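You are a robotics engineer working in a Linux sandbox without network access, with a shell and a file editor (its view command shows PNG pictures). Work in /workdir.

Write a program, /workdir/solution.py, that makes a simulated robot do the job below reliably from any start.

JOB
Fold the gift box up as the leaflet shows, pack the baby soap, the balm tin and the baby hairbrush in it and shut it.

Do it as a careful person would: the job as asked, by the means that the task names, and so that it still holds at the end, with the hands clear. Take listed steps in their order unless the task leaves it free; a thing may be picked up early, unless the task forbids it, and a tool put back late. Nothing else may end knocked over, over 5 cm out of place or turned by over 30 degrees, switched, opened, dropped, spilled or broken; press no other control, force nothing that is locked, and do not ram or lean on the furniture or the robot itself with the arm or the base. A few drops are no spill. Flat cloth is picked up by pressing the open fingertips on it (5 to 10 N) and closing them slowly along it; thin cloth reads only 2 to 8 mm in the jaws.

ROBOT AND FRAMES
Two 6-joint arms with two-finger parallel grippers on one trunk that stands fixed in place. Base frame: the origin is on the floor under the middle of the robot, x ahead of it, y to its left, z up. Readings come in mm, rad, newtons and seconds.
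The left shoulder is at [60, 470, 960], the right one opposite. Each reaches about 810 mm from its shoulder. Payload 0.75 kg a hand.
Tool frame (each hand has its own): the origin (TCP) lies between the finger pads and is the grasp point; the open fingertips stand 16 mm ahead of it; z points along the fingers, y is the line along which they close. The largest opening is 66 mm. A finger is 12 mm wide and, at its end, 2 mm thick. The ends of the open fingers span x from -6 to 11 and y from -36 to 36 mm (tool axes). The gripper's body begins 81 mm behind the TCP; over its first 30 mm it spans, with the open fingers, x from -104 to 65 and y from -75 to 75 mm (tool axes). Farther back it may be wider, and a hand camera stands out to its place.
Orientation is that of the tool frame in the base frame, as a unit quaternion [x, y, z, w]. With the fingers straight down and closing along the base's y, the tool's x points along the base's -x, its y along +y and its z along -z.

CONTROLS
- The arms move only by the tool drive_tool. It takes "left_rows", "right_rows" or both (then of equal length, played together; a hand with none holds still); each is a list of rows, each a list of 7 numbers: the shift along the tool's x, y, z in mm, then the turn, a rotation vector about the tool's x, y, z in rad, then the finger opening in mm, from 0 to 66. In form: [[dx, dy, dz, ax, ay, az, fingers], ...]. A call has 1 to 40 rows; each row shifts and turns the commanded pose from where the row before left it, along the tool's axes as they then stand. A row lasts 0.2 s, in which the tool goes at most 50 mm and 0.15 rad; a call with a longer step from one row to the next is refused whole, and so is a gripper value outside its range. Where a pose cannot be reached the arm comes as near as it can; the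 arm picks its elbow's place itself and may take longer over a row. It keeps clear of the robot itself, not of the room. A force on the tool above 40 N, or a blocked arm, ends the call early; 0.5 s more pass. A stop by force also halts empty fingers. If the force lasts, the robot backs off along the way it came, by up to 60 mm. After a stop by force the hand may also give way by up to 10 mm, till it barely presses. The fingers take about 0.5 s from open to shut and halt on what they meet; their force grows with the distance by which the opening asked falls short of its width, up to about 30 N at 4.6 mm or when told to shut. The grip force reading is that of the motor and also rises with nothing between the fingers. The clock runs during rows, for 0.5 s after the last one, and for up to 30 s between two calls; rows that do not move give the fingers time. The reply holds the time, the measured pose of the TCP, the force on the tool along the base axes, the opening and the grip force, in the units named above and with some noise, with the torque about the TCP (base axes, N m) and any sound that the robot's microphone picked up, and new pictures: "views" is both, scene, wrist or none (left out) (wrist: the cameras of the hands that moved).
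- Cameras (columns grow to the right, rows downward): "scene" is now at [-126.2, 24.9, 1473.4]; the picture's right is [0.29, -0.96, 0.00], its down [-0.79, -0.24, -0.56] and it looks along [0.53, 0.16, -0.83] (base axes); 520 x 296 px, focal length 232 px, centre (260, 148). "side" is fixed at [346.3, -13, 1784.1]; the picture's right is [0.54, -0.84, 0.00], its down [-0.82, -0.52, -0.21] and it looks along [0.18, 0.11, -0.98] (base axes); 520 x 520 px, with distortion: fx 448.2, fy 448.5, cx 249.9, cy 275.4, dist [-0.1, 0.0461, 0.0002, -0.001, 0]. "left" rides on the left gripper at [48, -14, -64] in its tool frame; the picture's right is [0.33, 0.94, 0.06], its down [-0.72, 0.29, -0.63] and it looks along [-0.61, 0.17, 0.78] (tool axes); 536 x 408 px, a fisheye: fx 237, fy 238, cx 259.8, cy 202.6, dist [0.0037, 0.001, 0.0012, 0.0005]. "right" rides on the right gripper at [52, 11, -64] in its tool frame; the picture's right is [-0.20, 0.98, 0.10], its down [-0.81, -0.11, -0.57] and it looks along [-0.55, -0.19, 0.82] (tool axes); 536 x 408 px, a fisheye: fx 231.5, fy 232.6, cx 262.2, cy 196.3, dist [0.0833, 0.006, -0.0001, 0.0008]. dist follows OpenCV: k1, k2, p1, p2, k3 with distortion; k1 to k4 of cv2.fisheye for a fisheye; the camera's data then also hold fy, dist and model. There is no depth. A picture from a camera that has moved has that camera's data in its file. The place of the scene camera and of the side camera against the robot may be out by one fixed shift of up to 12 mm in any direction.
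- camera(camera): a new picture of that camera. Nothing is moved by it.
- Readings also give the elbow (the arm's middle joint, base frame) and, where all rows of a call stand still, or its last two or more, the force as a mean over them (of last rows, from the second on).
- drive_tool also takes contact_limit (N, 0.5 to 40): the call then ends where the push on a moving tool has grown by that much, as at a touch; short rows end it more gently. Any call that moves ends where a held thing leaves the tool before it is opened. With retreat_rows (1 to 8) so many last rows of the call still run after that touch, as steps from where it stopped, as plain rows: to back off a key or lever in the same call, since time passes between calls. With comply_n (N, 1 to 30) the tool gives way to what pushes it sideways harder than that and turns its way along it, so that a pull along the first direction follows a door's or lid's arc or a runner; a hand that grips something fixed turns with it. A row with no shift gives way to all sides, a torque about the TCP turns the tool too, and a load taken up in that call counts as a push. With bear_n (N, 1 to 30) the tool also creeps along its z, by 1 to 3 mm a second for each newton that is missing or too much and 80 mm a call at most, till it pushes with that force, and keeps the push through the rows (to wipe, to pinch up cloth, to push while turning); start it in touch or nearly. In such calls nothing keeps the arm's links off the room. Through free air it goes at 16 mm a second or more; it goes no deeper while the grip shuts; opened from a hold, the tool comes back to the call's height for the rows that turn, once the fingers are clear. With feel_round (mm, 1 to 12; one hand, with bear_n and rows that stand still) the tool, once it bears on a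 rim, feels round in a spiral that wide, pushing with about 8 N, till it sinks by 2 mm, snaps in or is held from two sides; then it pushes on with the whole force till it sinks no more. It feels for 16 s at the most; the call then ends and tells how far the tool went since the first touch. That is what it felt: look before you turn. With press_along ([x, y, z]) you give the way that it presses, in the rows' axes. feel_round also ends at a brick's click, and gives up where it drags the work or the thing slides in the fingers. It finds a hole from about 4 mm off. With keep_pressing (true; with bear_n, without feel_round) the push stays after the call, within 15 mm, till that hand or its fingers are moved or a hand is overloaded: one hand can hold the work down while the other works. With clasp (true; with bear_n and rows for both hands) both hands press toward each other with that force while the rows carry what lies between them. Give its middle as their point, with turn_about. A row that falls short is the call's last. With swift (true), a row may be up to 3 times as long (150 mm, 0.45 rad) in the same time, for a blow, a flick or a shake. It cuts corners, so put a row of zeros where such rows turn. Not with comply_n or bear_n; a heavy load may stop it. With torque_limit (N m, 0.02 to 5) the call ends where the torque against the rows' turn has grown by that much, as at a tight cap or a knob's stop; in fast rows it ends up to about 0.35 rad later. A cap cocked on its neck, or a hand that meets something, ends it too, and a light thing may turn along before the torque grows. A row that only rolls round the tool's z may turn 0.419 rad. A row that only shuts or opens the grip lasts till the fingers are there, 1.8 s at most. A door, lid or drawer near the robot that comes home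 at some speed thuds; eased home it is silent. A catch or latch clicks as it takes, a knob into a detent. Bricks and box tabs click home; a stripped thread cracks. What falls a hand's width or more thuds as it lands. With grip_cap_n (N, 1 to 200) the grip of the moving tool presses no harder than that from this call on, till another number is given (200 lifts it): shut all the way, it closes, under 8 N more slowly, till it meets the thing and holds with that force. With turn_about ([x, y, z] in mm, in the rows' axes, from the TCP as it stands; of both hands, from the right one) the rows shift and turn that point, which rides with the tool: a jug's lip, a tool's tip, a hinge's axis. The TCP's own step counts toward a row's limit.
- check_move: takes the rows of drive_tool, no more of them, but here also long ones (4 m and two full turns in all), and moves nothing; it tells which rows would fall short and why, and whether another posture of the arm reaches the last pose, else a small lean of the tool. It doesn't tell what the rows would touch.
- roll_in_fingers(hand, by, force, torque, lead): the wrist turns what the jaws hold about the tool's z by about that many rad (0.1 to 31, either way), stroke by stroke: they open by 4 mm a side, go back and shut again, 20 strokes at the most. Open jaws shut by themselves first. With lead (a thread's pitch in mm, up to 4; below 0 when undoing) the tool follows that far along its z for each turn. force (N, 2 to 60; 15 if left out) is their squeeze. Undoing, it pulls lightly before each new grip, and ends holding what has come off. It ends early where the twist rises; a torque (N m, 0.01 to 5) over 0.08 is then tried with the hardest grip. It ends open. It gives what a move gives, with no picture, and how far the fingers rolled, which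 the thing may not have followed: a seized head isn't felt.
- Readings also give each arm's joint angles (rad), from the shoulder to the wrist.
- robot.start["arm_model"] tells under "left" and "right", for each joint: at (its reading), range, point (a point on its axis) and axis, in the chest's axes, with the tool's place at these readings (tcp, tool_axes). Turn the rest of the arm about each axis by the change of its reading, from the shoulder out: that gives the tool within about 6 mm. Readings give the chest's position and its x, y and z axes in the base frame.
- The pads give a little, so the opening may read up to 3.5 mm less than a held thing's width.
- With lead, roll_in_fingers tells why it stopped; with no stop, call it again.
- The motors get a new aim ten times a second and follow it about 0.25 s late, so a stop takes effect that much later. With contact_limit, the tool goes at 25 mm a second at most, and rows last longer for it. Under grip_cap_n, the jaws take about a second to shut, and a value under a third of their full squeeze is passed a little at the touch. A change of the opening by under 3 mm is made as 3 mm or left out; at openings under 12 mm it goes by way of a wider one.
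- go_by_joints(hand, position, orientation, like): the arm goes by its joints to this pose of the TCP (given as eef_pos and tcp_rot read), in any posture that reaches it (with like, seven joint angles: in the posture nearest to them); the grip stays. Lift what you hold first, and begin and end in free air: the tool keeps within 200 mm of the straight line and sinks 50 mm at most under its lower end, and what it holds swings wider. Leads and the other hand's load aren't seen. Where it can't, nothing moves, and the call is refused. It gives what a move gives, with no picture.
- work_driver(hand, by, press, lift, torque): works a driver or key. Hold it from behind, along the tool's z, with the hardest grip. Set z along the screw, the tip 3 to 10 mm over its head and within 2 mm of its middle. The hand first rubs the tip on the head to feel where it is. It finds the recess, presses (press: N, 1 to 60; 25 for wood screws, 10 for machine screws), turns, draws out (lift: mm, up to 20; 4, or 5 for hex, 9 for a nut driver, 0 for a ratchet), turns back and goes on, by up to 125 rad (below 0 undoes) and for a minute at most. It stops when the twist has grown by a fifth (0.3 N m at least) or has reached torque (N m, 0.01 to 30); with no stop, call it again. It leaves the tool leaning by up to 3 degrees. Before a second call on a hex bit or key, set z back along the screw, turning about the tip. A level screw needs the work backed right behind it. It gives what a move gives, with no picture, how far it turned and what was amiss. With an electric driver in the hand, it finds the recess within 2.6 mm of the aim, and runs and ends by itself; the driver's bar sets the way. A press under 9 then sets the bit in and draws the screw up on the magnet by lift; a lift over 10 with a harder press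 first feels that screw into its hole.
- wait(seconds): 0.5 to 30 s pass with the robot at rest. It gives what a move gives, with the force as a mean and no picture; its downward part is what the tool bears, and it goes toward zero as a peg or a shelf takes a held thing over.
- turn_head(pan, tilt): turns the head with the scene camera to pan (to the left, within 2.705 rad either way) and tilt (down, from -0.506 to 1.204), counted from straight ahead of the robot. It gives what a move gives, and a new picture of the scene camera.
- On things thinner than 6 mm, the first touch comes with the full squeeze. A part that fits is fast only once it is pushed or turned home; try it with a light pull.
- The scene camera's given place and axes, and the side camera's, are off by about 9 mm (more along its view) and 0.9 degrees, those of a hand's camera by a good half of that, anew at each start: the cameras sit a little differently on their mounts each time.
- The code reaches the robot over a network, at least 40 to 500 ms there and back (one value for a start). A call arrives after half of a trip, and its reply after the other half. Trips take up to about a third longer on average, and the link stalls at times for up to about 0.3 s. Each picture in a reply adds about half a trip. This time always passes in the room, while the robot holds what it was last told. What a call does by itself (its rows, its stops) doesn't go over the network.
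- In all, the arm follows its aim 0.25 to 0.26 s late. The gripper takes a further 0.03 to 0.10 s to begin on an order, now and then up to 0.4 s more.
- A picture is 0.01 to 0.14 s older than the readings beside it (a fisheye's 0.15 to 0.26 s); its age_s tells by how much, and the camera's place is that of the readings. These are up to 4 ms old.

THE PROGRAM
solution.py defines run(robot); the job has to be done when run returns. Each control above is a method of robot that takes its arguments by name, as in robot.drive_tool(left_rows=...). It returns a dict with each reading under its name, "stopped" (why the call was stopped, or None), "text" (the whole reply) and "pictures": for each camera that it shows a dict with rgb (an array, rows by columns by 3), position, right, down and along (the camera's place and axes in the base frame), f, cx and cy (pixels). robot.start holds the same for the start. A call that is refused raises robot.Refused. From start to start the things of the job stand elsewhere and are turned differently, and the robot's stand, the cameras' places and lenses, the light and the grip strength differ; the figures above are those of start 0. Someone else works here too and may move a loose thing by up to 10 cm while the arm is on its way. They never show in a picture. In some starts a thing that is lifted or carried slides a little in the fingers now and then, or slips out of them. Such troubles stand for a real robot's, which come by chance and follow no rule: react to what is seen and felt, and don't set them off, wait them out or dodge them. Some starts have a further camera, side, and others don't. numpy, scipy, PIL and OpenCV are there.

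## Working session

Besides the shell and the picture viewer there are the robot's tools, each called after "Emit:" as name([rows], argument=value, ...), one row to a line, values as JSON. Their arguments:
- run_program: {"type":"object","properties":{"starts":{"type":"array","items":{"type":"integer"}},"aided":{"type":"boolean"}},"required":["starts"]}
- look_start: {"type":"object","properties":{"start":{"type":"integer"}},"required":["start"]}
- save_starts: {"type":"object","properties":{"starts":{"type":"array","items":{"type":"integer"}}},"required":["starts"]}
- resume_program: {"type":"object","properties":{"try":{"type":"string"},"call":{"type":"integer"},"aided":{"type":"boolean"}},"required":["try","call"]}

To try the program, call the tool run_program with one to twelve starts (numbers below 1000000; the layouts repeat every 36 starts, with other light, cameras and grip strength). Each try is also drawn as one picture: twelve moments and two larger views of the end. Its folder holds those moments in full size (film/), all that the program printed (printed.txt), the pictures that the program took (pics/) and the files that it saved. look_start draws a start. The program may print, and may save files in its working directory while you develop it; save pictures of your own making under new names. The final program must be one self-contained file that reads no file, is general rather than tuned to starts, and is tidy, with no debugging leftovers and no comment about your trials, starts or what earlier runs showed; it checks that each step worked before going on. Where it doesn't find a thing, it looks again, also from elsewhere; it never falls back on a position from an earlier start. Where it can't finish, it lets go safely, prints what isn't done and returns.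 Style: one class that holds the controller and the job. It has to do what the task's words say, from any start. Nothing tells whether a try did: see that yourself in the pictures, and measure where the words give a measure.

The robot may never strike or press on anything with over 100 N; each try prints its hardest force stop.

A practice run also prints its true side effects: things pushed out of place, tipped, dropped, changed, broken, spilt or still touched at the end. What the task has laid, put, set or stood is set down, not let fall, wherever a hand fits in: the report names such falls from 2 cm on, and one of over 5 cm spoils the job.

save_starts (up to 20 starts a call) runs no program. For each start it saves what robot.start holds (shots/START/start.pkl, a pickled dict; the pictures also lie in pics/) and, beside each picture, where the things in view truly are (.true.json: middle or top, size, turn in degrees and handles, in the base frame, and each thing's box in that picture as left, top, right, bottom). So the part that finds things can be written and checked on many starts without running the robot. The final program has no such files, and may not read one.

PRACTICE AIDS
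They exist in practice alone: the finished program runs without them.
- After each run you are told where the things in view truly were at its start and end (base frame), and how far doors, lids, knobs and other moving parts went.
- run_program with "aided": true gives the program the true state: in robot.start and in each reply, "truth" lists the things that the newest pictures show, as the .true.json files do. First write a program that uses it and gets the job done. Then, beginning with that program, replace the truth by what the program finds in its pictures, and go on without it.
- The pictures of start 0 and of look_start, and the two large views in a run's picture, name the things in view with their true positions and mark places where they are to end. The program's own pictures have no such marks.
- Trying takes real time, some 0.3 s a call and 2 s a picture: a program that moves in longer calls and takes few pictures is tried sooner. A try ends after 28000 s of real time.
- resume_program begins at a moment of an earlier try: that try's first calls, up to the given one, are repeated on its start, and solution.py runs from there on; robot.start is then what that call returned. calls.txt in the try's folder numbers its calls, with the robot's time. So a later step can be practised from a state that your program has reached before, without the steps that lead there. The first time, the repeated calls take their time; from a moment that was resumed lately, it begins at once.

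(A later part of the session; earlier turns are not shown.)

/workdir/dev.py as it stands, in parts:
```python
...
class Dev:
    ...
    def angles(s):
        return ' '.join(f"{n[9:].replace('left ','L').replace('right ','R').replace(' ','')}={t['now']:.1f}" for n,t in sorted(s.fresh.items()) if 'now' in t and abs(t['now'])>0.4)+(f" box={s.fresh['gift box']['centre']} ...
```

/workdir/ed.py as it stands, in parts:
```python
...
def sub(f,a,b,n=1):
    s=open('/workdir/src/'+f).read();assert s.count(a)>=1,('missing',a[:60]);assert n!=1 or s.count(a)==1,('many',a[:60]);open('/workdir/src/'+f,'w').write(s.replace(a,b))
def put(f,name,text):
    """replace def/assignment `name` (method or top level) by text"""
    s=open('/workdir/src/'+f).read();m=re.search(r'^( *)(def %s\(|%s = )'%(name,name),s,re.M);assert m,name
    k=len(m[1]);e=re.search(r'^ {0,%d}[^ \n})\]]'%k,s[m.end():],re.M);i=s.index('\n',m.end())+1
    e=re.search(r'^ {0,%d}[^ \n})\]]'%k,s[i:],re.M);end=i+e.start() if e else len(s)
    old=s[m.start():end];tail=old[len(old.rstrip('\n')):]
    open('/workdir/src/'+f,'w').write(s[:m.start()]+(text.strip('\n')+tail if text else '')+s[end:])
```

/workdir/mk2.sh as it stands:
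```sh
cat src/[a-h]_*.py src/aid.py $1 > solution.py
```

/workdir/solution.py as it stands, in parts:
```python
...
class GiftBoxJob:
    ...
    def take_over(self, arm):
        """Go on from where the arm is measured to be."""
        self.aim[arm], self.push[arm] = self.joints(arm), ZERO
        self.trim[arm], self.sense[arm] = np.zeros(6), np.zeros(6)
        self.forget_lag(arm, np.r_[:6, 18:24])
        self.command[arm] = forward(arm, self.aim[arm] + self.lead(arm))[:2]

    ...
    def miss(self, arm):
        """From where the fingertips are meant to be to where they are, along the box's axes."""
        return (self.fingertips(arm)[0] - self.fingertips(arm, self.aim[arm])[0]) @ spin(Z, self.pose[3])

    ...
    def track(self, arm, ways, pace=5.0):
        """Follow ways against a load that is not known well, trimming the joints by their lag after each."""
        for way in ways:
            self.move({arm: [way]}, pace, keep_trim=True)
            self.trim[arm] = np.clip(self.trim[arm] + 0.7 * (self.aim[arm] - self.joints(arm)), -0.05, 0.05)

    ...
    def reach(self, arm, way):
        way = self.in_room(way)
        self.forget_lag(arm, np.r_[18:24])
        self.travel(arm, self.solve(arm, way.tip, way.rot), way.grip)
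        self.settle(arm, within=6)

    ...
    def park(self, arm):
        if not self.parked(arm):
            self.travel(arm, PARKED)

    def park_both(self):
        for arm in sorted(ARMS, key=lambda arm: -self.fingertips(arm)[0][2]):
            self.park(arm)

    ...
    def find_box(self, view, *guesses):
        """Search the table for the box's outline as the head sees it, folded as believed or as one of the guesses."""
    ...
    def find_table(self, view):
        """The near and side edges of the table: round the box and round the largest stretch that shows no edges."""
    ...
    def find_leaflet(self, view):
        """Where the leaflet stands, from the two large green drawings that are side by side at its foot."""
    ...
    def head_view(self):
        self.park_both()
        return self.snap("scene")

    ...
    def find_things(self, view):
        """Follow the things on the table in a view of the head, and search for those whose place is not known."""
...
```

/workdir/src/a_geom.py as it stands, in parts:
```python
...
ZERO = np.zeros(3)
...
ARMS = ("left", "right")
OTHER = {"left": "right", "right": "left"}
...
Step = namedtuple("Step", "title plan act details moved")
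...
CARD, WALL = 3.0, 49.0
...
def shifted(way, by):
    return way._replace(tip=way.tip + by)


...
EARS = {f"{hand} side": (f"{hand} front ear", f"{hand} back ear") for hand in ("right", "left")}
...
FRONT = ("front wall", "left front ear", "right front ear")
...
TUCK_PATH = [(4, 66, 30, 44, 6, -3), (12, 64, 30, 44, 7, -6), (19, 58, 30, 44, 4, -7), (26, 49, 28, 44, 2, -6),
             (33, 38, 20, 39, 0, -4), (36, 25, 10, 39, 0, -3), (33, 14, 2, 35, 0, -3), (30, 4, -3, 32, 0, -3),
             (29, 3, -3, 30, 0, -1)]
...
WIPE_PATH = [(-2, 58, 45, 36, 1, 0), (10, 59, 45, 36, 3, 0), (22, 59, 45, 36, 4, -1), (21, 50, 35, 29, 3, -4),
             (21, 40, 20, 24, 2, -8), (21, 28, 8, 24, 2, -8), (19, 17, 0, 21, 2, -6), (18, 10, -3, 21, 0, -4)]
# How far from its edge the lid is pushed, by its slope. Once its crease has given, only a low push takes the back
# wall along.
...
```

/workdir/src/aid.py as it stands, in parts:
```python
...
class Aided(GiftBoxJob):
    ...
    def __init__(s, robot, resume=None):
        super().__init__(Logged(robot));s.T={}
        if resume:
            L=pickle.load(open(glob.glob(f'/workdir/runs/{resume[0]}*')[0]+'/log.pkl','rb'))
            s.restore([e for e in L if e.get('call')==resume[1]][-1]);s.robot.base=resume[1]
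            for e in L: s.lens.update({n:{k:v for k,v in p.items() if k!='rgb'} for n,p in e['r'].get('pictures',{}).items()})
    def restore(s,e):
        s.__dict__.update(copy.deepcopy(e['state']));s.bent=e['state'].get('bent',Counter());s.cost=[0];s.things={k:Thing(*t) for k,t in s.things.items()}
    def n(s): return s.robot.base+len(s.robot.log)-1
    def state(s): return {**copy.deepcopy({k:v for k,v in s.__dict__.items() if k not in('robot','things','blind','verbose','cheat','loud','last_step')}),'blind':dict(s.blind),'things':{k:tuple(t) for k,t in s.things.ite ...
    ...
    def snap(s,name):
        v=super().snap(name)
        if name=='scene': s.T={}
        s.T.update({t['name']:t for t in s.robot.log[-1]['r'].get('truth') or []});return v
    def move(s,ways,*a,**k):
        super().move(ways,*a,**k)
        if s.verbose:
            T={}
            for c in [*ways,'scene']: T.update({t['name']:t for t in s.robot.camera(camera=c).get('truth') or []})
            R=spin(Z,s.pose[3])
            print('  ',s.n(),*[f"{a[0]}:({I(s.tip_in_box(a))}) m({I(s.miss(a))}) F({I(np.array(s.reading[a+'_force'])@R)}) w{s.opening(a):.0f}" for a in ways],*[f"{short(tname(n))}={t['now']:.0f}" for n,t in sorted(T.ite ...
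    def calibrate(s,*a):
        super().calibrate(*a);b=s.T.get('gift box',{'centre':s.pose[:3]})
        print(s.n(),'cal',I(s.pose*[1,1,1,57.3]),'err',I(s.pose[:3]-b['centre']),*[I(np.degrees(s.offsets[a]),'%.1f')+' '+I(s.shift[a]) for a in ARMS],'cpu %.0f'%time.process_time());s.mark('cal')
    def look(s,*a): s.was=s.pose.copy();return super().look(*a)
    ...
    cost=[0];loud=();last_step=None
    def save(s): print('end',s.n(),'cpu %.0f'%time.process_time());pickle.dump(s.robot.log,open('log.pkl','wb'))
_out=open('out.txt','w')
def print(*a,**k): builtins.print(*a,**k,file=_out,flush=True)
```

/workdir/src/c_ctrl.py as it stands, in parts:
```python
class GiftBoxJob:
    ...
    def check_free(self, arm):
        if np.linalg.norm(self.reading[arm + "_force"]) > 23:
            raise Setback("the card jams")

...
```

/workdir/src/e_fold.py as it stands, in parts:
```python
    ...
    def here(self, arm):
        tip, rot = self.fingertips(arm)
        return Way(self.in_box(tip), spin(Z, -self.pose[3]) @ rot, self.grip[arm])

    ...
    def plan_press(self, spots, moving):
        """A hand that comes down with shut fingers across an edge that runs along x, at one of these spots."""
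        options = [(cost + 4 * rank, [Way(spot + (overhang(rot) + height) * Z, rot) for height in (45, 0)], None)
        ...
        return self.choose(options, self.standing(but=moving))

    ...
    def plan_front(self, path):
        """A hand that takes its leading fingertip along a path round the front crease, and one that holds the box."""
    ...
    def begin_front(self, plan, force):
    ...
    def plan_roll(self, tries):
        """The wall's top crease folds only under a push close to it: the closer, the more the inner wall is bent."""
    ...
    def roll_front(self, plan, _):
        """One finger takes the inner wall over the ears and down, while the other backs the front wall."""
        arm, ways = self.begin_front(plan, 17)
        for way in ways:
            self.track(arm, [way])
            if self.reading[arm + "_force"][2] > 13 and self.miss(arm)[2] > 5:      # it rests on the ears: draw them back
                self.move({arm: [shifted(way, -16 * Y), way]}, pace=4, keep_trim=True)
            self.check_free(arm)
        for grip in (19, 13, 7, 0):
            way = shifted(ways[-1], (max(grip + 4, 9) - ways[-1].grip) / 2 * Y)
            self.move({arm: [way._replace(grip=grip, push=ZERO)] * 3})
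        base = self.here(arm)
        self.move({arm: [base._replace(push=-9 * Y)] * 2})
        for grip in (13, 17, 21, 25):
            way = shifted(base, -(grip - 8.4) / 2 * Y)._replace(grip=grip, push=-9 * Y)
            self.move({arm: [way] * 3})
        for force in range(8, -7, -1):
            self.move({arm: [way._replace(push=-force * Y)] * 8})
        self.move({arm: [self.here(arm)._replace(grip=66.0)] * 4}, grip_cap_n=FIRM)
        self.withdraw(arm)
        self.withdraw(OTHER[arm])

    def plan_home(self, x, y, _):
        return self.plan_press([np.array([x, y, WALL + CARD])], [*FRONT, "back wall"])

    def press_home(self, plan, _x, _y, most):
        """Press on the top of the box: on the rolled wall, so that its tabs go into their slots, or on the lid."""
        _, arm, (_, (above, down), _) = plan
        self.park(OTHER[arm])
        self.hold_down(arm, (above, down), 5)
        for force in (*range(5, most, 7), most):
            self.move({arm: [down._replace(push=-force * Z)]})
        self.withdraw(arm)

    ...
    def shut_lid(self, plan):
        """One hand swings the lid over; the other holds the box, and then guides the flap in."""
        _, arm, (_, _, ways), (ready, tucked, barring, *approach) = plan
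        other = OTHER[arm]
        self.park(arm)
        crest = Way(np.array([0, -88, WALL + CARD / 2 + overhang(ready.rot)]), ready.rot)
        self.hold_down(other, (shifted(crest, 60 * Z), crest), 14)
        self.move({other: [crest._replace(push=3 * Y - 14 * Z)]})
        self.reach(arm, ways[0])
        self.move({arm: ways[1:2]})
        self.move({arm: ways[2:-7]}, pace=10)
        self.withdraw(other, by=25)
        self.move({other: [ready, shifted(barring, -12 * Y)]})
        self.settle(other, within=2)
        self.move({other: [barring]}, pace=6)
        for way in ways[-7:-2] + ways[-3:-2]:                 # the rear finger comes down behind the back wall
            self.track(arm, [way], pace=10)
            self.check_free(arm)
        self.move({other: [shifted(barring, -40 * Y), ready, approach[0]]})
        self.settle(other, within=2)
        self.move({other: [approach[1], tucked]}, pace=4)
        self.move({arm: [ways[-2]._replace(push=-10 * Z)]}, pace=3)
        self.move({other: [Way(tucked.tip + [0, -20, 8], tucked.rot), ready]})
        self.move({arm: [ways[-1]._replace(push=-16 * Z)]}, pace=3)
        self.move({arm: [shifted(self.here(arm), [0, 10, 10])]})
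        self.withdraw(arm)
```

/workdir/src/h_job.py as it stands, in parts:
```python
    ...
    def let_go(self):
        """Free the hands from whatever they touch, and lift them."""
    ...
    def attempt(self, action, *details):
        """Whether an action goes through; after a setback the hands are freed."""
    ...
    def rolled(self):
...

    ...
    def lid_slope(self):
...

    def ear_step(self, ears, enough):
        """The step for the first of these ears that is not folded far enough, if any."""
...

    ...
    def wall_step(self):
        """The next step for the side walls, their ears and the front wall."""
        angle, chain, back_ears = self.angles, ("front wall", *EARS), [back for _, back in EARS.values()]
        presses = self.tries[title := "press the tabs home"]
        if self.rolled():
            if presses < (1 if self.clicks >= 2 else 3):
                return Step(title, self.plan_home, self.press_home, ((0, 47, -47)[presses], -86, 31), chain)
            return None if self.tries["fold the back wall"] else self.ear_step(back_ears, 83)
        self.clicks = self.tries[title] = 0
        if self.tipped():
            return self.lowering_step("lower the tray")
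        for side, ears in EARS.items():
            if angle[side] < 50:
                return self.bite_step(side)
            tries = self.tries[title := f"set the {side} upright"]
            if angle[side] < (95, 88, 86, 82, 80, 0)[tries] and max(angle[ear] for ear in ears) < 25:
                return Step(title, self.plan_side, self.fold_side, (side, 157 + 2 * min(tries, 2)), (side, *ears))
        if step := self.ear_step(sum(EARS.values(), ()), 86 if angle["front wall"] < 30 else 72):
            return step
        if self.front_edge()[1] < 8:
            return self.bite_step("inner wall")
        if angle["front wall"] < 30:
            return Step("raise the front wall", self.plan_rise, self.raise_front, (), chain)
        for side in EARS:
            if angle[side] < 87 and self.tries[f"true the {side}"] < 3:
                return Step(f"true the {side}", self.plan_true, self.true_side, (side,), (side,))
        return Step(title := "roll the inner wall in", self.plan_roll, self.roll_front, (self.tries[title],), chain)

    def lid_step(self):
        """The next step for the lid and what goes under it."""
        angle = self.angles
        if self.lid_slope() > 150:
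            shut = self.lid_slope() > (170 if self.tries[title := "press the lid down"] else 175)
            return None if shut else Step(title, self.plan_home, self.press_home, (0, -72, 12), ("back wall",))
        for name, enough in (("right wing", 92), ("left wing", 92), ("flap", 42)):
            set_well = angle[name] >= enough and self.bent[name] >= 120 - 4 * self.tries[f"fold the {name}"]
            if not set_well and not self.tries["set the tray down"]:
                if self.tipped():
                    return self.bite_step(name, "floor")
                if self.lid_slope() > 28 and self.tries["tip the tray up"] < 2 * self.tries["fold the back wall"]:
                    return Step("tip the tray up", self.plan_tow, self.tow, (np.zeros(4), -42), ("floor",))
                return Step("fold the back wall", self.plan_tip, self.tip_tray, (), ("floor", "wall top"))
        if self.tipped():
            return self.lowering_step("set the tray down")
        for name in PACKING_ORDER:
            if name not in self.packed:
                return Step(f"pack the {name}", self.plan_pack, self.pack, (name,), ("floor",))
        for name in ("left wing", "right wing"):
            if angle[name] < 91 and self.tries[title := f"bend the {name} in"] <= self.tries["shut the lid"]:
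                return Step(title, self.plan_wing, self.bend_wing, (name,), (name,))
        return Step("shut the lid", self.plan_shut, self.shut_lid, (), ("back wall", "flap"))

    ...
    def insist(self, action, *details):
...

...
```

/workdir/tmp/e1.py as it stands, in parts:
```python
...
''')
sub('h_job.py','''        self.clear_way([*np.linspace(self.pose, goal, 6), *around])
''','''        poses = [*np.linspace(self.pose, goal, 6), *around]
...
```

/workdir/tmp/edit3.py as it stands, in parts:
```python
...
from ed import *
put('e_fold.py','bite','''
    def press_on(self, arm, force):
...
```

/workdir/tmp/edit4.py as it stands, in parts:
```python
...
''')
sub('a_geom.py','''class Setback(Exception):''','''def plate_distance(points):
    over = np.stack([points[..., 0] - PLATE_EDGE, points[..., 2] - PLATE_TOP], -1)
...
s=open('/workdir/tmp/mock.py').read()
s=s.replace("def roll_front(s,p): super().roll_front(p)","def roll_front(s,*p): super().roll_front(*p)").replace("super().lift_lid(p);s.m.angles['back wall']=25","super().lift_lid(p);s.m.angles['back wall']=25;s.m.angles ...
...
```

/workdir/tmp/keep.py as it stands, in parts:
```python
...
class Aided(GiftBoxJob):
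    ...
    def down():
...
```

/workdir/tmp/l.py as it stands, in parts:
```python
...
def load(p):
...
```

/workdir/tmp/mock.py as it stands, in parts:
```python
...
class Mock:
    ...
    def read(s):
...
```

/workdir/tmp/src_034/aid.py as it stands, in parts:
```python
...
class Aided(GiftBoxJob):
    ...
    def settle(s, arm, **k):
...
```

```bash
cd /workdir && export OMP_NUM_THREADS=1 && cat > tmp/ed2.py <<'E'
import sys;sys.path.insert(0,'/workdir')
from ed import *
sub('a_geom.py','''(19, 17, 0, 21, 2, -6), (18, 10, -3, 21, 0, -4)]
''','''(19, 17, 0, 21, 2, -6), (18, 11, -3, 21, 0, -5)]
# The same for a wall that is closed, but whose tabs stand beside their slots.
LATCH_PATH = [(22, 62, -3, 36, 0, 0), (22, 30, -3, 36, 0, 0), (22, 14, -3, 36, 0, 0), (18, 11, -3, 27, 0, -5)]
''')
sub('e_fold.py','''        base = self.here(arm)
        self.move({arm: [base._replace(push=-9 * Y)] * 2})
        for grip in (13, 17, 21, 25):
            way = shifted(base, -(grip - 8.4) / 2 * Y)._replace(grip=grip, push=-9 * Y)
            self.move({arm: [way] * 3})
        for force in range(8, -7, -1):
            self.move({arm: [way._replace(push=-force * Y)] * 8})
''','''        base, down = self.here(arm), ways[-1].push
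        self.move({arm: [base._replace(push=-9 * Y)] * 2})
        for grip in (13, 17, 21, 25):                         # the tabs drop in under the inner finger alone
            way = shifted(base, -(grip - 8.4) / 2 * Y)._replace(grip=grip, push=down - 9 * Y)
            self.move({arm: [way] * 3})
        for force in range(8, -7, -1):
            self.move({arm: [way._replace(push=down * (force > 0) - force * Y)] * 8})
''')
put('e_fold.py','plan_home','''
    def plan_home(self, y, _):
        return self.plan_press([np.array([0, y, WALL + CARD])], [*FRONT, "back wall"])
''')
sub('e_fold.py','def press_home(self, plan, _x, _y, most):','def press_home(self, plan, _, most):')
sub('h_job.py','''        presses = self.tries[title := "press the tabs home"]
        if self.rolled():
            if presses < (1 if self.clicks >= 2 else 3):
                return Step(title, self.plan_home, self.press_home, ((0, 47, -47)[presses], -86, 31), chain)
            return None if self.tries["fold the back wall"] else self.ear_step(back_ears, 83)
        self.clicks = self.tries[title] = 0
''','''        press, latch = "press the tabs home", "push the tabs into their slots"
        if self.rolled():
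            if self.tries[press] <= self.tries[latch]:
                return Step(press, self.plan_home, self.press_home, (-86, 31), chain)
            if self.clicks < 2 and self.tries[latch] < 3:
                return Step(latch, self.plan_front, self.roll_front, (LATCH_PATH,), chain)
            return None if self.tries["fold the back wall"] else self.ear_step(back_ears, 83)
        self.clicks = self.tries[press] = self.tries[latch] = 0
''')
sub('h_job.py','''        if self.lid_slope() > 150:
            shut = self.lid_slope() > (170 if self.tries[title := "press the lid down"] else 175)
            return None if shut else Step(title, self.plan_home, self.press_home, (0, -72, 12), ("back wall",))
''','''        if self.lid_slope() > 172:
            shut = self.lid_slope() > 175 or self.tries[title := "press the lid down"]
            return None if shut else Step(title, self.plan_home, self.press_home, (-72, 12), ("back wall",))
        if self.lid_slope() > 150:
            return Step("tuck the flap in", self.plan_shut, self.shut_from_ajar, (), ("back wall", "flap"))
''')
sub('e_fold.py','''        self.move({other: [shifted(barring, -40 * Y), ready, approach[0]]})
        self.settle(other, within=2)
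''','''        self.move({other: [shifted(barring, -40 * Y), ready]})
        self.tuck_flap(plan)

    def shut_from_ajar(self, plan):
        """Shut a lid whose flap has come down on the front wall."""
        _, arm, (_, _, ways), (ready, *_) = plan
        behind = shifted(ways[-3], 14 * Y)._replace(push=ZERO)
        self.park(arm)
        self.reach(OTHER[arm], ready)
        self.reach(arm, shifted(behind, 55 * Z))
        self.move({arm: [behind]}, pace=10)
        self.track(arm, ways[-3:-2] * 2)
        self.tuck_flap(plan)

    def tuck_flap(self, plan):
        """One hand guides the flap in over the front wall, and the other backs the box and presses the lid down."""
        _, arm, (_, _, ways), (ready, tucked, _, *approach) = plan
        other = OTHER[arm]
        self.move({other: approach[:1]})
        self.settle(other, within=2)
''')
sub('e_fold.py','''        """One hand swings the lid over; the other holds the box, and then guides the flap in."""
        _, arm, (_, _, ways), (ready, tucked, barring, *approach) = plan
''','''        """One hand swings the lid over, while the other holds the box."""
        _, arm, (_, _, ways), (ready, _, barring, *_) = plan
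''')
sub('aid.py',"""    def save(s): print('end',s.n(),'cpu %.0f'%time.process_time());pickle.dump(s.robot.log,open('log.pkl','wb'))""",
"""    def save(s):
        print('end',s.n(),'cpu %.0f'%time.process_time())
        for e in s.robot.log:
            for p in e['r'].get('pictures',{}).values(): p.pop('rgb',None)
            e.pop('spots',None)
        pickle.dump(s.robot.log,open('log.pkl','wb'))""")
E
python tmp/ed2.py; sed -n '/def tuck_flap/,$p' src/e_fold.py; sed -n '/def bring_within_reach/,/^    def /p' src/*.py | head -30
cat > x2.py <<'E'
import os
def run(robot):
    j=Aided(robot)
    try:
        f=glob.glob('/workdir/runs/*_start342/s342.pkl')
        if f:
            st=pickle.load(open(f[0],'rb'));keep={k:copy.deepcopy(getattr(j,k)) for k in ('reading','grip')}
            j.restore(dict(state=st));j.__dict__.update(keep)
            for a in ARMS: j.take_over(a)
            j.park_both();sync(j)
        else:
            for a in ARMS: j.snap(a)
            j.pose=np.array([407,22,734,0.017]);j.margin=0.
            j.angles.update({'left side':90,'right side':92,'left front ear':91,'right front ear':91,'left back ear':88,'right back ear':88,'front wall':45,'wall top':1,'inner wall':18})
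            j.offsets=dict(left=np.radians([0.6,0.1,-0.4,-1.5,-0.3,-1.3]),right=np.radians([-0.3,-0.3,0.1,0.8,1.3,1.5]));j.shift=dict(left=np.array([-4.,1,0]),right=np.array([2.,0,0]))
            v=j.head_view();sync(j);j.find_box(v);j.find_leaflet(v);j.calibrate(8,[170,230]);j.find_leaflet(v);j.find_table(v)
            j.find_things(j.head_view());j.look('front wall',*EARS)
            j.tries.update({f'set the {s} upright':1 for s in EARS})
            pickle.dump(j.state(),open('s342.pkl','wb'))
        body(j)
    except Exception:
        import traceback;print(traceback.format_exc()[-900:])
    j.save()
def sync(j):
    for a in ARMS: print('sync',a,j.miss(a));j.settle(a)
def once(j):
    step=j.wall_step();j.tries[step.title]+=1;j.attempt(j.do,step);j.insist(j.look,*step.moved)
def body(j):
    j.loud=('roll','slots');keep=list(TUCK_PATH)
    TUCK_PATH[-1:]=[(31,9,-3,32,0,5)]
    once(j);TUCK_PATH[:]=keep
    for _ in range(5):
        if j.wall_step(): once(j)
E
sh mk2.sh x2.py; python -c "import ast;ast.parse(open('solution.py').read())"
```

```text
    def tuck_flap(self, plan):
        """One hand guides the flap in over the front wall, and the other backs the box and presses the lid down."""
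        _, arm, (_, _, ways), (ready, tucked, _, *approach) = plan
        other = OTHER[arm]
        self.move({other: approach[:1]})
        self.settle(other, within=2)
        self.move({other: [approach[1], tucked]}, pace=4)
        self.move({arm: [ways[-2]._replace(push=-10 * Z)]}, pace=3)
        self.move({other: [Way(tucked.tip + [0, -20, 8], tucked.rot), ready]})
        self.move({arm: [ways[-1]._replace(push=-16 * Z)]}, pace=3)
        self.move({arm: [shifted(self.here(arm), [0, 10, 10])]})
        self.withdraw(arm)
    def bring_within_reach(self, step):
        """Slide the box where a step is much easier there than here."""
        poses, costs = self.berths()
        best, goal = self.cost_at(self.pose, step) - 14, None
        costs = costs + np.linalg.norm((poses - self.pose) * [1, 1, 0, 200], axis=1) / 40
        for k in np.argsort(costs)[:400]:
            if costs[k] + 4 >= best:
                break
            if (cost := costs[k] + self.cost_at(poses[k], step)) < best:
                best, goal = cost, poses[k]
        if goal is not None:
            loose = ["floor"] * bool(self.tipped())
            self.slide_box(goal, *loose)
            self.look(*loose)
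            if loose and not self.tipped():
                raise Setback("the tray has rocked down")

    # ---- Carrying the loose things

    def adopt(self, name, found, least, believed):
```

```bash
cd /workdir && grep -h -o "\(shut the lid\|press the lid down\) [0-9]* \(left\|right\): [0-9]* look.*" runs/10[2-9]*/out.txt runs/11*/out.txt | grep -o "^[a-z]*\|bw=[0-9/]*\|lid=[0-9/]*" | tr '\n' ' ' | sed 's/shut /| /g' | fold -w 200
```

```text
| bw=88 | bw=90/88 | bw=90/88 lid=96 | bw=90/88 lid=87/95 | bw=87 lid=99/95 | bw=88 | bw=83/68 lid=63/54 | bw=86 lid=96 | bw=88 | bw=86 lid=98/95 | bw=90/88 lid=90/95 | bw=60/51 lid=39/47 | bw=78/40 l
id=0/38 | bw=41 lid=40 | bw=87 lid=91/95 | bw=90/88 lid=89/95 | bw=88 lid=90/95 | bw=89/88 lid=95 | bw=87 lid=97/95 | bw=88 lid=91/95 | bw=85/88 | bw=90/88 lid=90/95 | bw=88 | bw=89 lid=91/95 | bw=47/
50 lid=47/44 | bw=87 lid=91/94 | bw=87 | bw=86 lid=95 | bw=89 | bw=87 lid=90/95 | bw=87 | bw=88 lid=91/95 | bw=89 lid=90/95 | bw=89 lid=90/95 | bw=89 | bw=89 lid=98/94 | bw=88 | bw=90/88 lid=90/95 | b
w=88 | bw=87 | bw=88 lid=91/95 | bw=87 | bw=88 lid=91/95 | bw=87 lid=97/95 | bw=51 | bw=72/54 lid=40/56 | bw=74/43 lid=28/54 | bw=84/87 lid=88/86 press bw=59/52 lid=50/56 | bw=90/88 lid=96/95 | bw=87 
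| bw=87 | bw=87 | bw=90 | bw=87 lid=97 | bw=88 | bw=90 | bw=87 lid=98 | bw=91 | bw=87 lid=97 | bw=88 | bw=89/88 lid=97/94 | bw=87 lid=90/94 | bw=87 lid=92/95 | bw=89 lid=91/95 | bw=87 | bw=87 lid=91/9
5 | bw=85/88 lid=97/95 | bw=87 lid=91/94 | bw=87 | bw=87 | bw=87 | bw=86 lid=99/95 | bw=85/86 lid=83/81 | bw=88 | bw=87 lid=91/95 | bw=88 | bw=86 lid=98/95 | bw=86 | bw=87 lid=91/94 
```

Emit:
resume_program(try="118_start342", call=676, aided=true)

```text
start 342: the program ran to its end; ended at 2284 s after 263 calls; force stops 0; side effects: none; picture: runs/120_start342/film.png
truly, at the start (base frame, mm): gift box middle [343.0, 221.0, 733.0], turned -4.0 degrees; baby soap middle [353.0, -39.0, 743.0], turned 117.0 degrees; gift box inside top [343.0, 223.0, 735.0], turned -4.0 degrees; balm tin middle [348.0, -127.0, 741.0], turned 73.0 degrees; baby hairbrush middle [506.0, 29.0, 742.0], turned 21.0 degrees; gift box inner wall middle [331.0, 50.0, 733.0], turned to 0.0 degrees (shut 90.0, open 0.0); gift box wall top middle [332.0, 77.0, 733.0], turned to -0.0 degrees (shut 90.0, open 0.0); gift box front wall middle [334.0, 105.0, 733.0], turned to -0.0 degrees (shut 90.0, open 0.0); gift box right front ear middle [445.0, 96.0, 733.0], turned to -0.0 degrees (shut 90.0, open 0.0); gift box left front ear middle [224.0, 112.0, 733.0], turned to -0.0 degrees (shut 90.0, open 0.0); gift box back wall middle [351.0, 337.0, 733.0], turned to -0.0 degrees (shut 90.0, open 0.0); gift box right side middle [454.0, 213.0, 733.0], turned to 0.0 degrees (shut 90.0, open 0.0); gift box right back ear middle [462.0, 329.0, 733.0], turned to 0.0 degrees (shut 90.0, open 0.0); gift box left side middle [232.0, 229.0, 733.0], turned to 0.0 degrees (shut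 90.0, open 0.0); gift box left back ear middle [240.0, 344.0, 733.0], turned to 0.0 degrees (shut 90.0, open 0.0); gift box lid middle [359.0, 448.0, 733.0], turned to 0.0 degrees (shut 90.0, open 0.0)
truly, at the end (base frame, mm): gift box middle [407.0, 17.0, 733.0], turned 2.0 degrees; baby soap middle [509.0, -310.0, 743.0], turned 90.0 degrees; gift box inside top [407.0, 19.0, 735.0], turned 2.0 degrees; balm tin middle [405.0, -307.0, 741.0], turned 119.0 degrees; baby hairbrush middle [591.0, -296.0, 742.0], turned 91.0 degrees; gift box wall top middle [410.0, -71.0, 782.0], turned to 90.7 degrees (shut 90.0, open 0.0); gift box inner wall middle [410.0, -67.0, 758.0], turned to 88.5 degrees (shut 90.0, open 0.0); gift box front wall middle [410.0, -74.0, 758.0], turned to 89.4 degrees (shut 90.0, open 0.0); gift box left front ear middle [353.0, -73.0, 758.0], turned to 89.6 degrees (shut 90.0, open 0.0); gift box right front ear middle [467.0, -69.0, 757.0], turned to 89.6 degrees (shut 90.0, open 0.0); gift box left side middle [321.0, 15.0, 758.0], turned to 89.8 degrees (shut 90.0, open 0.0); gift box right side middle [494.0, 20.0, 758.0], turned to 90.5 degrees (shut 90.0, open 0.0); gift box left back ear middle [345.0, 105.0, 758.0], turned to 87.4 degrees (shut 90.0, open 0.0); gift box right back ear middle [463.0, 108.0, 757.0], turned to 88.2 degrees (shut 90.0, open 0.0); gift box back wall middle [404.0, 134.0, 733.0], turned to -0.1 degrees (shut 90.0, open 0.0); gift box lid middle [400.0, 245.0, 733.0], turned to 0.0 degrees (shut 90.0, open 0.0)
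truly, parts that move: gift box inner wall turns from 90 (shut) to 0 (open) degrees: 0 at the start, 0 to 109.6 on the way, 88.5 at the end; gift box wall top turns from 90 (shut) to 0 (open) degrees: -0 at the start, -0.1 to 98.1 on the way, 90.7 at the end; gift box front wall turns from 90 (shut) to 0 (open) degrees: -0 at the start, -0.1 to 91.4 on the way, 89.4 at the end; gift box right front ear turns from 90 (shut) to 0 (open) degrees: -0 at the start, -74.9 to 171.2 on the way, 89.6 at the end; gift box left front ear turns from 90 (shut) to 0 (open) degrees: -0 at the start, -56.3 to 166.1 on the way, 89.6 at the end; gift box back wall turns from 90 (shut) to 0 (open) degrees: -0 at the start, -0.1 to 0.7 on the way, -0.1 at the end; gift box right side turns from 90 (shut) to 0 (open) degrees: 0 at the start, 0 to 160 on the way, 90.5 at the end; gift box right back ear turns from 90 (shut) to 0 (open) degrees: 0 at the start, -74.8 to 159 on the way, 88.2 at the end
```

```bash
cd /workdir; cat > last.sh <<'E'
d=$(ls -d runs/* | tail -1); echo $d; grep -v "left the tool" $d/out.txt | cut -c1-120 | awk '{k=$5; if (k ~ /^w2[4-7]$/) c++; else c=0; if (c<3 || c%4==0) print}' | sed -n "$1"
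E
sh last.sh '1,110p'
```

```text
runs/120_start342
sync left [-0.77 -3.99 -4.88]
sync right [0. 0. 0.]
65 cal 406,22,733,1 err -2,1,0 0.7,0.1,-0.3,-1.5,-0.3,-1.3 -3,2,0 -0.1,-0.3,0.1,0.8,1.1,2.0 2,-2,-0 cpu 6
72 see soap 508,-311,90 0.78 err 1,-2,0
78 see tin 404,-309,0 0.69 err 1,-3
84 see brush 593,-292,94 0.73 err 4,2,3
93 look ls=93/89 fw=45 wt=-5/1 iw=24/18
   98 l:(2,51,20) m(2,-4,10) F(-1,1,1) w0 ls=89 wt=1
   104 l:(-0,57,3) m(-0,2,0) F(-2,3,12) w0 ls=89 wt=1
   107 l:(-1,56,3) m(-1,1,-0) F(-0,3,19) w0 ls=89 wt=1
   111 r:(-1,-186,42) m(-1,1,1) F(0,-0,2) w44 iw=18 ls=89 wt=1
   114 r:(-2,-145,44) m(-2,4,2) F(-2,-2,1) w44 fw=62 iw=18 ls=89 wt=2
   117 r:(2,-136,52) m(2,3,4) F(-3,-3,0) w44 fw=70 iw=18 ls=89 wt=2
   120 r:(-0,-129,49) m(-0,-2,-3) F(-1,-3,1) w44 fw=76 iw=18 ls=89 wt=2
   123 r:(1,-115,54) m(1,0,-0) F(-0,-3,1) w44 fw=88 iw=18 ls=89 wt=2
   126 r:(-0,-108,53) m(-0,-1,-1) F(-3,-9,4) w43 fw=91 lfe=103 ls=89 rfe=103 wt=11
   129 r:(-1,-103,49) m(-1,-3,-3) F(-4,-12,7) w43 fw=91 iw=30 lfe=111 ls=89 rfe=111 wt=29
   132 r:(-0,-92,46) m(-0,1,-0) F(-1,-6,7) w44 fw=91 iw=30 lfe=112 ls=89 rfe=112 wt=52
   135 r:(1,-85,39) m(1,-0,-0) F(-1,-2,7) w44 fw=91 iw=31 lfe=109 ls=89 rfe=109 wt=69
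   138 r:(1,-76,35) m(1,1,4) F(1,0,5) w39 fw=91 iw=34 lfe=101 rfe=101 wt=77
   141 r:(-0,-74,23) m(-0,0,1) F(-1,-2,3) w39 fw=91 iw=34 wt=96
   144 r:(2,-77,15) m(2,-1,1) F(-1,-3,5) w34 fw=91 iw=46 wt=98
   147 r:(1,-79,4) m(1,-1,-1) F(-2,-3,3) w32 fw=90 iw=55 wt=98
   150 r:(1,-79,7) m(1,-2,-3) F(2,0,-6) w32 fw=89 iw=55 rfe=90 wt=97
   153 r:(2,-83,8) m(2,-2,-2) F(3,3,-0) w21 fw=89 iw=84 rfe=90 wt=82
   157 r:(1,-87,7) m(1,-3,-3) F(-1,-2,-0) w13 fw=90 iw=108 rfe=90 wt=70
   160 r:(2,-89,7) m(2,-1,-3) F(3,5,-2) w9 fw=90 iw=109 rfe=90 wt=71
   163 r:(1,-89,7) m(1,-1,-3) F(1,1,-1) w8 fw=90 iw=110 rfe=90 wt=70
   166 r:(1,-89,7) m(-0,-0,0) F(-2,5,4) w8 fw=90 iw=109 rfe=90 wt=71
   169 r:(2,-96,5) m(1,-5,-2) F(2,11,-4) w15 fw=90 iw=105 rfe=90 wt=75
   172 r:(3,-98,5) m(2,-4,-2) F(2,9,-3) w19 fw=90 iw=104 rfe=90 wt=76
   175 r:(3,-101,4) m(2,-5,-2) F(3,10,-6) w23 fw=90 iw=103 rfe=90 wt=77
   178 r:(4,-102,5) m(3,-5,-1) F(3,9,-4) w27 fw=90 iw=102 rfe=90 wt=78
   181 r:(4,-103,5) m(2,-6,-1) F(3,11,-3) w27 fw=90 iw=102 rfe=90 wt=78
   187 r:(3,-103,5) m(2,-6,-1) F(-0,7,-4) w26 fw=90 iw=102 rfe=90 wt=78
   199 r:(3,-101,8) m(2,-4,1) F(3,4,-2) w26 fw=90 iw=101 rfe=90 wt=78
   211 r:(-1,-97,7) m(-3,1,1) F(0,0,-1) w26 fw=90 iw=101 rfe=90 wt=78
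   223 r:(-7,-86,9) m(-8,11,2) F(2,1,0) w26 fw=90 iw=101 rfe=90 wt=78
   226 r:(-8,-85,9) m(-1,1,-0) F(3,2,-1) w66 fw=90 iw=101 rfe=90 wt=78
   229 r:(-10,-86,74) m(-2,-2,-4) F(0,-1,-1) w66 fw=90 iw=101 rfe=90 wt=78
   232 l:(-3,57,66) m(-1,2,-7) F(-0,-0,-3) w0 fw=90 iw=101 rfe=90 wt=78
232 roll the inner wall in 6 right: 242 look rfe=90 fw=90 wt=90/78 iw=90/101
   ! 247 heard: click, click
254 press the tabs home 0 right: 263 look ls=93/90 fw=90
end 263 cpu 83
```

```bash
cd /workdir && python - <<'E'
s=open('x2.py').read()
s=s[:s.index('def body(j):')]
open('x2h.py','w').write(s)
open('xa.py','w').write(s+'''
def spoil(j,path,n):
    j.verbose=True
    arm,ways=j.begin_front(j.plan_front(path),17)
    for way in ways[:n]: j.track(arm,[way])
    j.verbose=False;j.let_go();j.look('front wall',*EARS)
def body(j):
    j.loud=('roll','slots')
    arc=np.radians(np.linspace(53,86,4));h=71
    path=[(-76,h*np.sin(arc[0]),30,44,0,0)]+[(-h*np.cos(a),h*np.sin(a),30,44,2,0) for a in arc]
    path+=[(7,71,30,44,6,-3),(16,67,30,44,7,-6),(22,60,30,44,4,-7)]+TUCK_PATH[3:]
    spoil(j,path,9)
    for _ in range(4):
        if j.wall_step(): once(j)
''')
open('xb.py','w').write(s+'''
def body(j):
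    j.loud=('roll','slots');keep=list(TUCK_PATH)
    TUCK_PATH[:5]=[(y+4,z,l,g,a+3,d) for y,z,l,g,a,d in keep[:5]]
    once(j);TUCK_PATH[:]=keep
    for _ in range(3):
        if j.wall_step(): once(j)
''')
E
sh mk2.sh xa.py
```

```text
(no output)
```

Emit:
resume_program(try="118_start342", call=676, aided=true)

```text
start 342: the program ran to its end; ended at 2155 s after 225 calls; force stops 0; side effects: none; picture: runs/121_start342/film.png
truly, at the start (base frame, mm): gift box middle [343.0, 221.0, 733.0], turned -4.0 degrees; baby soap middle [353.0, -39.0, 743.0], turned 117.0 degrees; gift box inside top [343.0, 223.0, 735.0], turned -4.0 degrees; balm tin middle [348.0, -127.0, 741.0], turned 73.0 degrees; baby hairbrush middle [506.0, 29.0, 742.0], turned 21.0 degrees; gift box inner wall middle [331.0, 50.0, 733.0], turned to 0.0 degrees (shut 90.0, open 0.0); gift box wall top middle [332.0, 77.0, 733.0], turned to -0.0 degrees (shut 90.0, open 0.0); gift box front wall middle [334.0, 105.0, 733.0], turned to -0.0 degrees (shut 90.0, open 0.0); gift box right front ear middle [445.0, 96.0, 733.0], turned to -0.0 degrees (shut 90.0, open 0.0); gift box left front ear middle [224.0, 112.0, 733.0], turned to -0.0 degrees (shut 90.0, open 0.0); gift box back wall middle [351.0, 337.0, 733.0], turned to -0.0 degrees (shut 90.0, open 0.0); gift box right side middle [454.0, 213.0, 733.0], turned to 0.0 degrees (shut 90.0, open 0.0); gift box right back ear middle [462.0, 329.0, 733.0], turned to 0.0 degrees (shut 90.0, open 0.0); gift box left side middle [232.0, 229.0, 733.0], turned to 0.0 degrees (shut 90.0, open 0.0); gift box left back ear middle [240.0, 344.0, 733.0], turned to 0.0 degrees (shut 90.0, open 0.0); gift box lid middle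 [359.0, 448.0, 733.0], turned to 0.0 degrees (shut 90.0, open 0.0)
truly, at the end (base frame, mm): gift box middle [404.0, 19.0, 733.0], turned 0.0 degrees; baby soap middle [509.0, -310.0, 743.0], turned 90.0 degrees; gift box inside top [404.0, 20.0, 735.0], turned 0.0 degrees; balm tin middle [405.0, -307.0, 741.0], turned 119.0 degrees; baby hairbrush middle [591.0, -296.0, 742.0], turned 91.0 degrees; gift box wall top middle [404.0, -70.0, 782.0], turned to 90.6 degrees (shut 90.0, open 0.0); gift box left front ear middle [346.0, -69.0, 758.0], turned to 89.6 degrees (shut 90.0, open 0.0); gift box inner wall middle [404.0, -66.0, 758.0], turned to 88.6 degrees (shut 90.0, open 0.0); gift box front wall middle [404.0, -73.0, 758.0], turned to 89.4 degrees (shut 90.0, open 0.0); gift box left side middle [318.0, 19.0, 758.0], turned to 89.2 degrees (shut 90.0, open 0.0); gift box right side middle [491.0, 18.0, 758.0], turned to 90.3 degrees (shut 90.0, open 0.0); gift box left back ear middle [346.0, 109.0, 758.0], turned to 87.4 degrees (shut 90.0, open 0.0); gift box right back ear middle [464.0, 107.0, 758.0], turned to 88.1 degrees (shut 90.0, open 0.0); gift box back wall middle [405.0, 135.0, 733.0], turned to -0.1 degrees (shut 90.0, open 0.0); gift box lid middle [406.0, 246.0, 733.0], turned to 0.1 degrees (shut 90.0, open 0.0); gift box left lid wing middle [305.0, 250.0, 733.0], turned to 0.1 degrees (shut 90.0, open 0.0)
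truly, parts that move: gift box inner wall turns from 90 (shut) to 0 (open) degrees: 0 at the start, 0 to 108.5 on the way, 88.6 at the end; gift box wall top turns from 90 (shut) to 0 (open) degrees: -0 at the start, -0 to 97.9 on the way, 90.6 at the end; gift box front wall turns from 90 (shut) to 0 (open) degrees: -0 at the start, -0 to 91.2 on the way, 89.4 at the end; gift box right front ear turns from 90 (shut) to 0 (open) degrees: -0 at the start, -0 to 107.8 on the way, 94 at the end; gift box left front ear turns from 90 (shut) to 0 (open) degrees: -0 at the start, -0 to 107.7 on the way, 89.6 at the end; gift box back wall turns from 90 (shut) to 0 (open) degrees: -0 at the start, -0.1 to -0 on the way, -0.1 at the end; gift box right side turns from 90 (shut) to 0 (open) degrees: 0 at the start, 0 to 90.7 on the way, 90.3 at the end; gift box right back ear turns from 90 (shut) to 0 (open) degrees: 0 at the start, 0 to 88.4 on the way, 88.1 at the end
```

```bash
cd /workdir; sh last.sh '10,110p' | sed 's/ ls=89//'
```

```text
runs/121_start342
   29 r:(1,-117,61) m(1,-2,0) F(-2,-2,-0) w44 fw=85 iw=18 wt=2
   32 r:(-1,-105,60) m(-1,-1,-1) F(-1,-5,2) w44 fw=91 wt=9
   35 r:(-1,-97,54) m(-1,-2,-2) F(-2,-8,4) w43 fw=91 iw=34 lfe=107 rfe=108 wt=26
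   38 r:(-0,-87,48) m(-0,1,-1) F(-2,-6,6) w44 fw=91 iw=34 lfe=108 rfe=108 wt=46
   41 r:(1,-84,40) m(1,1,1) F(-2,-3,6) w44 fw=91 iw=34 lfe=105 rfe=105 wt=64
   44 r:(2,-77,35) m(2,-0,3) F(-3,-4,6) w39 fw=91 iw=35 lfe=99 ls=90 rfe=99 wt=76
58 look fw=57/52 wt=6/44 iw=55/18
   63 l:(-46,31,17) m(-1,-4,8) F(-0,1,1) w0 fw=52 iw=18 wt=44
   69 l:(-44,36,3) m(1,1,0) F(-2,2,7) w0 fw=52 iw=18 wt=44
   72 l:(-45,36,2) m(-0,1,-1) F(-3,4,18) w0 fw=52 iw=18 wt=44
   76 r:(33,-145,34) m(-2,1,2) F(-2,-2,2) w36 fw=52 iw=18 wt=44
   80 r:(40,-136,42) m(5,-3,1) F(-1,-0,-2) w36 fw=52 iw=18 wt=44
   83 r:(36,-120,48) m(1,-1,1) F(-1,-1,2) w36 fw=66 iw=18 wt=45
   86 r:(36,-107,48) m(1,-1,2) F(-0,-2,3) w36 fw=78 iw=18 wt=48
   89 r:(30,-89,49) m(-5,6,2) F(-0,-3,3) w36 fw=89 iw=18 wt=52
   92 r:(32,-82,46) m(-3,0,-2) F(-4,-6,4) w36 fw=91 iw=20 wt=58
   95 r:(35,-81,42) m(0,1,-1) F(-3,-4,6) w29 fw=91 iw=25 wt=76
   98 r:(34,-82,34) m(-1,-0,-2) F(1,1,4) w25 fw=90 iw=32 wt=97
   101 r:(35,-81,28) m(-0,2,2) F(2,1,4) w25 fw=90 iw=44 wt=98
   105 r:(37,-83,22) m(2,-0,5) F(1,-3,16) w19 fw=89 iw=63 wt=96
   108 r:(37,-82,21) m(2,2,10) F(-10,-11,23) w20 fw=90 iw=70 wt=89
   111 r:(32,-84,5) m(-3,0,-6) F(-7,-7,16) w24 fw=89 iw=77 wt=87
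   114 r:(32,-85,5) m(-3,-2,-6) F(-2,-2,3) w21 fw=89 iw=86 wt=81
   118 r:(34,-87,8) m(-1,-1,-3) F(4,4,-2) w13 fw=90 iw=107 wt=70
   121 r:(35,-89,9) m(0,-0,-3) F(5,7,0) w9 fw=90 iw=108 wt=72
   124 r:(35,-90,10) m(-0,0,-2) F(5,6,0) w9 fw=90 iw=108 wt=72
   127 r:(33,-92,9) m(-2,-2,-0) F(-0,10,1) w9 fw=90 iw=108 wt=72
   130 r:(32,-95,8) m(-2,-2,-2) F(3,13,5) w14 fw=90 iw=100 wt=80
   ! 131 heard: click, click
   133 r:(32,-97,7) m(-2,-3,-2) F(2,12,4) w18 fw=90 iw=100 wt=80
   136 r:(32,-100,6) m(-3,-4,-4) F(2,12,3) w23 fw=90 iw=100 wt=80
   139 r:(32,-102,6) m(-3,-4,-3) F(1,11,3) w27 fw=90 iw=100 wt=81
   142 r:(32,-102,6) m(-3,-4,-3) F(-2,7,1) w27 fw=90 iw=100 wt=81
   148 r:(31,-104,5) m(-4,-6,-4) F(-4,4,-0) w27 fw=90 iw=100 wt=81
   160 r:(31,-103,6) m(-3,-5,-4) F(-1,2,0) w26 fw=90 iw=100 wt=81
   172 r:(30,-99,6) m(-5,-1,-3) F(1,0,-1) w26 fw=90 iw=98 wt=81
   184 r:(23,-89,7) m(-12,9,-3) F(0,0,-0) w26 fw=90 iw=98 wt=81
   187 r:(22,-90,6) m(-1,-1,-1) F(2,3,-2) w66 fw=90 iw=98 wt=81
   190 r:(21,-90,74) m(-1,-0,-1) F(0,0,-1) w66 fw=90 iw=98 wt=81
   193 l:(-47,34,69) m(-1,0,-4) F(0,-1,-1) w0 fw=90 iw=98 wt=81
193 roll the inner wall in 5 right: 203 look d(-1,-3,-0,-1) rfe=90 fw=90 wt=90/81 iw=90/98
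216 press the tabs home 0 right: 225 look ls=93/89 fw=90
end 225 cpu 73
```

```bash
cd /workdir; python - <<'E'
import sys;sys.path.insert(0,'/workdir')
from ed import *
sub('a_geom.py',"(21, 40, 20, 24, 2, -8), (21, 28, 8, 24, 2, -8), (19, 17, 0, 21, 2, -6), (18, 11, -3, 21, 0, -5)]","(22, 40, 20, 25, 2, -7), (23, 28, 8, 25, 2, -7), (26, 18, 0, 29, 1, -5), (26, 11, -3, 29, 0, -5)]")
sub('e_fold.py',"self.move({arm: [way._replace(grip=grip, push=ZERO)] * 3})","self.move({arm: [way._replace(grip=grip)] * 3})")
s=open('x2h.py').read()
open('xb.py','w').write(s+'''
def spoil(j,plan):
    j.verbose=True
    arm,ways=j.begin_front(plan,17)
    try:
        for way in ways:
            j.track(arm,[way])
            if j.reading[arm + "_force"][2] > 13 and j.miss(arm)[2] > 5:
                print('wiggle');j.move({arm: [shifted(way, -16 * Y), way]}, pace=4, keep_trim=True)
            j.check_free(arm)
        for grip in (19, 13, 7):
            way = shifted(ways[-1], (max(grip + 4, 9) - ways[-1].grip) / 2 * Y)
            j.move({arm: [way._replace(grip=grip,push=3*Z)] * 3})
        j.move({arm:[shifted(ways[-1],-12*Y)._replace(grip=66.,push=ZERO)]*3})
    except Setback as e: print(e)
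    j.verbose=False;j.let_go();j.look('front wall',*EARS)
def body(j):
    j.loud=('roll','slots');keep=list(TUCK_PATH)
    TUCK_PATH[:5]=[(y+3,z-1,l,g,a+4,d) for y,z,l,g,a,d in keep[:5]]
    plan=j.plan_roll(0);TUCK_PATH[:]=keep
    spoil(j,plan)
    for _ in range(4):
        if j.wall_step(): once(j)
''')
E
sh mk2.sh xb.py
```

```text
(no output)
```

Emit:
resume_program(try="118_start342", call=676, aided=true)

```text
start 342: the program ran to its end; ended at 2235 s after 250 calls; force stops 0; side effects: none; picture: runs/122_start342/film.png
truly, at the start (base frame, mm): gift box middle [343.0, 221.0, 733.0], turned -4.0 degrees; baby soap middle [353.0, -39.0, 743.0], turned 117.0 degrees; gift box inside top [343.0, 223.0, 735.0], turned -4.0 degrees; balm tin middle [348.0, -127.0, 741.0], turned 73.0 degrees; baby hairbrush middle [506.0, 29.0, 742.0], turned 21.0 degrees; gift box inner wall middle [331.0, 50.0, 733.0], turned to 0.0 degrees (shut 90.0, open 0.0); gift box wall top middle [332.0, 77.0, 733.0], turned to -0.0 degrees (shut 90.0, open 0.0); gift box front wall middle [334.0, 105.0, 733.0], turned to -0.0 degrees (shut 90.0, open 0.0); gift box right front ear middle [445.0, 96.0, 733.0], turned to -0.0 degrees (shut 90.0, open 0.0); gift box left front ear middle [224.0, 112.0, 733.0], turned to -0.0 degrees (shut 90.0, open 0.0); gift box back wall middle [351.0, 337.0, 733.0], turned to -0.0 degrees (shut 90.0, open 0.0); gift box right side middle [454.0, 213.0, 733.0], turned to 0.0 degrees (shut 90.0, open 0.0); gift box right back ear middle [462.0, 329.0, 733.0], turned to 0.0 degrees (shut 90.0, open 0.0); gift box left side middle [232.0, 229.0, 733.0], turned to 0.0 degrees (shut 90.0, open 0.0); gift box left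 back ear middle [240.0, 344.0, 733.0], turned to 0.0 degrees (shut 90.0, open 0.0); gift box lid middle [359.0, 448.0, 733.0], turned to 0.0 degrees (shut 90.0, open 0.0)
truly, at the end (base frame, mm): gift box middle [406.0, 18.0, 733.0], turned 4.0 degrees; baby soap middle [509.0, -310.0, 743.0], turned 90.0 degrees; gift box inside top [406.0, 19.0, 735.0], turned 4.0 degrees; balm tin middle [405.0, -307.0, 741.0], turned 119.0 degrees; baby hairbrush middle [591.0, -296.0, 742.0], turned 91.0 degrees; gift box wall top middle [413.0, -71.0, 782.0], turned to 90.5 degrees (shut 90.0, open 0.0); gift box inner wall middle [413.0, -67.0, 758.0], turned to 88.6 degrees (shut 90.0, open 0.0); gift box front wall middle [413.0, -74.0, 758.0], turned to 89.4 degrees (shut 90.0, open 0.0); gift box left front ear middle [356.0, -75.0, 758.0], turned to 89.6 degrees (shut 90.0, open 0.0); gift box left side middle [319.0, 11.0, 758.0], turned to 89.3 degrees (shut 90.0, open 0.0); gift box right side middle [492.0, 24.0, 758.0], turned to 90.7 degrees (shut 90.0, open 0.0); gift box left back ear middle [340.0, 102.0, 758.0], turned to 87.4 degrees (shut 90.0, open 0.0); gift box right back ear middle [458.0, 111.0, 757.0], turned to 88.1 degrees (shut 90.0, open 0.0); gift box back wall middle [397.0, 134.0, 733.0], turned to -0.1 degrees (shut 90.0, open 0.0); gift box lid middle [388.0, 244.0, 733.0], turned to 0.1 degrees (shut 90.0, open 0.0); gift box left lid wing middle [287.0, 240.0, 733.0], turned to 0.1 degrees (shut 90.0, open 0.0)
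truly, parts that move: gift box inner wall turns from 90 (shut) to 0 (open) degrees: 0 at the start, 0 to 109.3 on the way, 88.6 at the end; gift box wall top turns from 90 (shut) to 0 (open) degrees: -0 at the start, -0 to 97.3 on the way, 90.5 at the end; gift box front wall turns from 90 (shut) to 0 (open) degrees: -0 at the start, -0 to 91.3 on the way, 89.4 at the end; gift box right front ear turns from 90 (shut) to 0 (open) degrees: -0 at the start, -0 to 110.8 on the way, 89.6 at the end; gift box left front ear turns from 90 (shut) to 0 (open) degrees: -0 at the start, -0 to 110.7 on the way, 89.6 at the end; gift box back wall turns from 90 (shut) to 0 (open) degrees: -0 at the start, -0.3 to -0 on the way, -0.1 at the end; gift box right side turns from 90 (shut) to 0 (open) degrees: 0 at the start, 0 to 91.6 on the way, 90.7 at the end; gift box right back ear turns from 90 (shut) to 0 (open) degrees: 0 at the start, 0 to 88.4 on the way, 88.1 at the end
```

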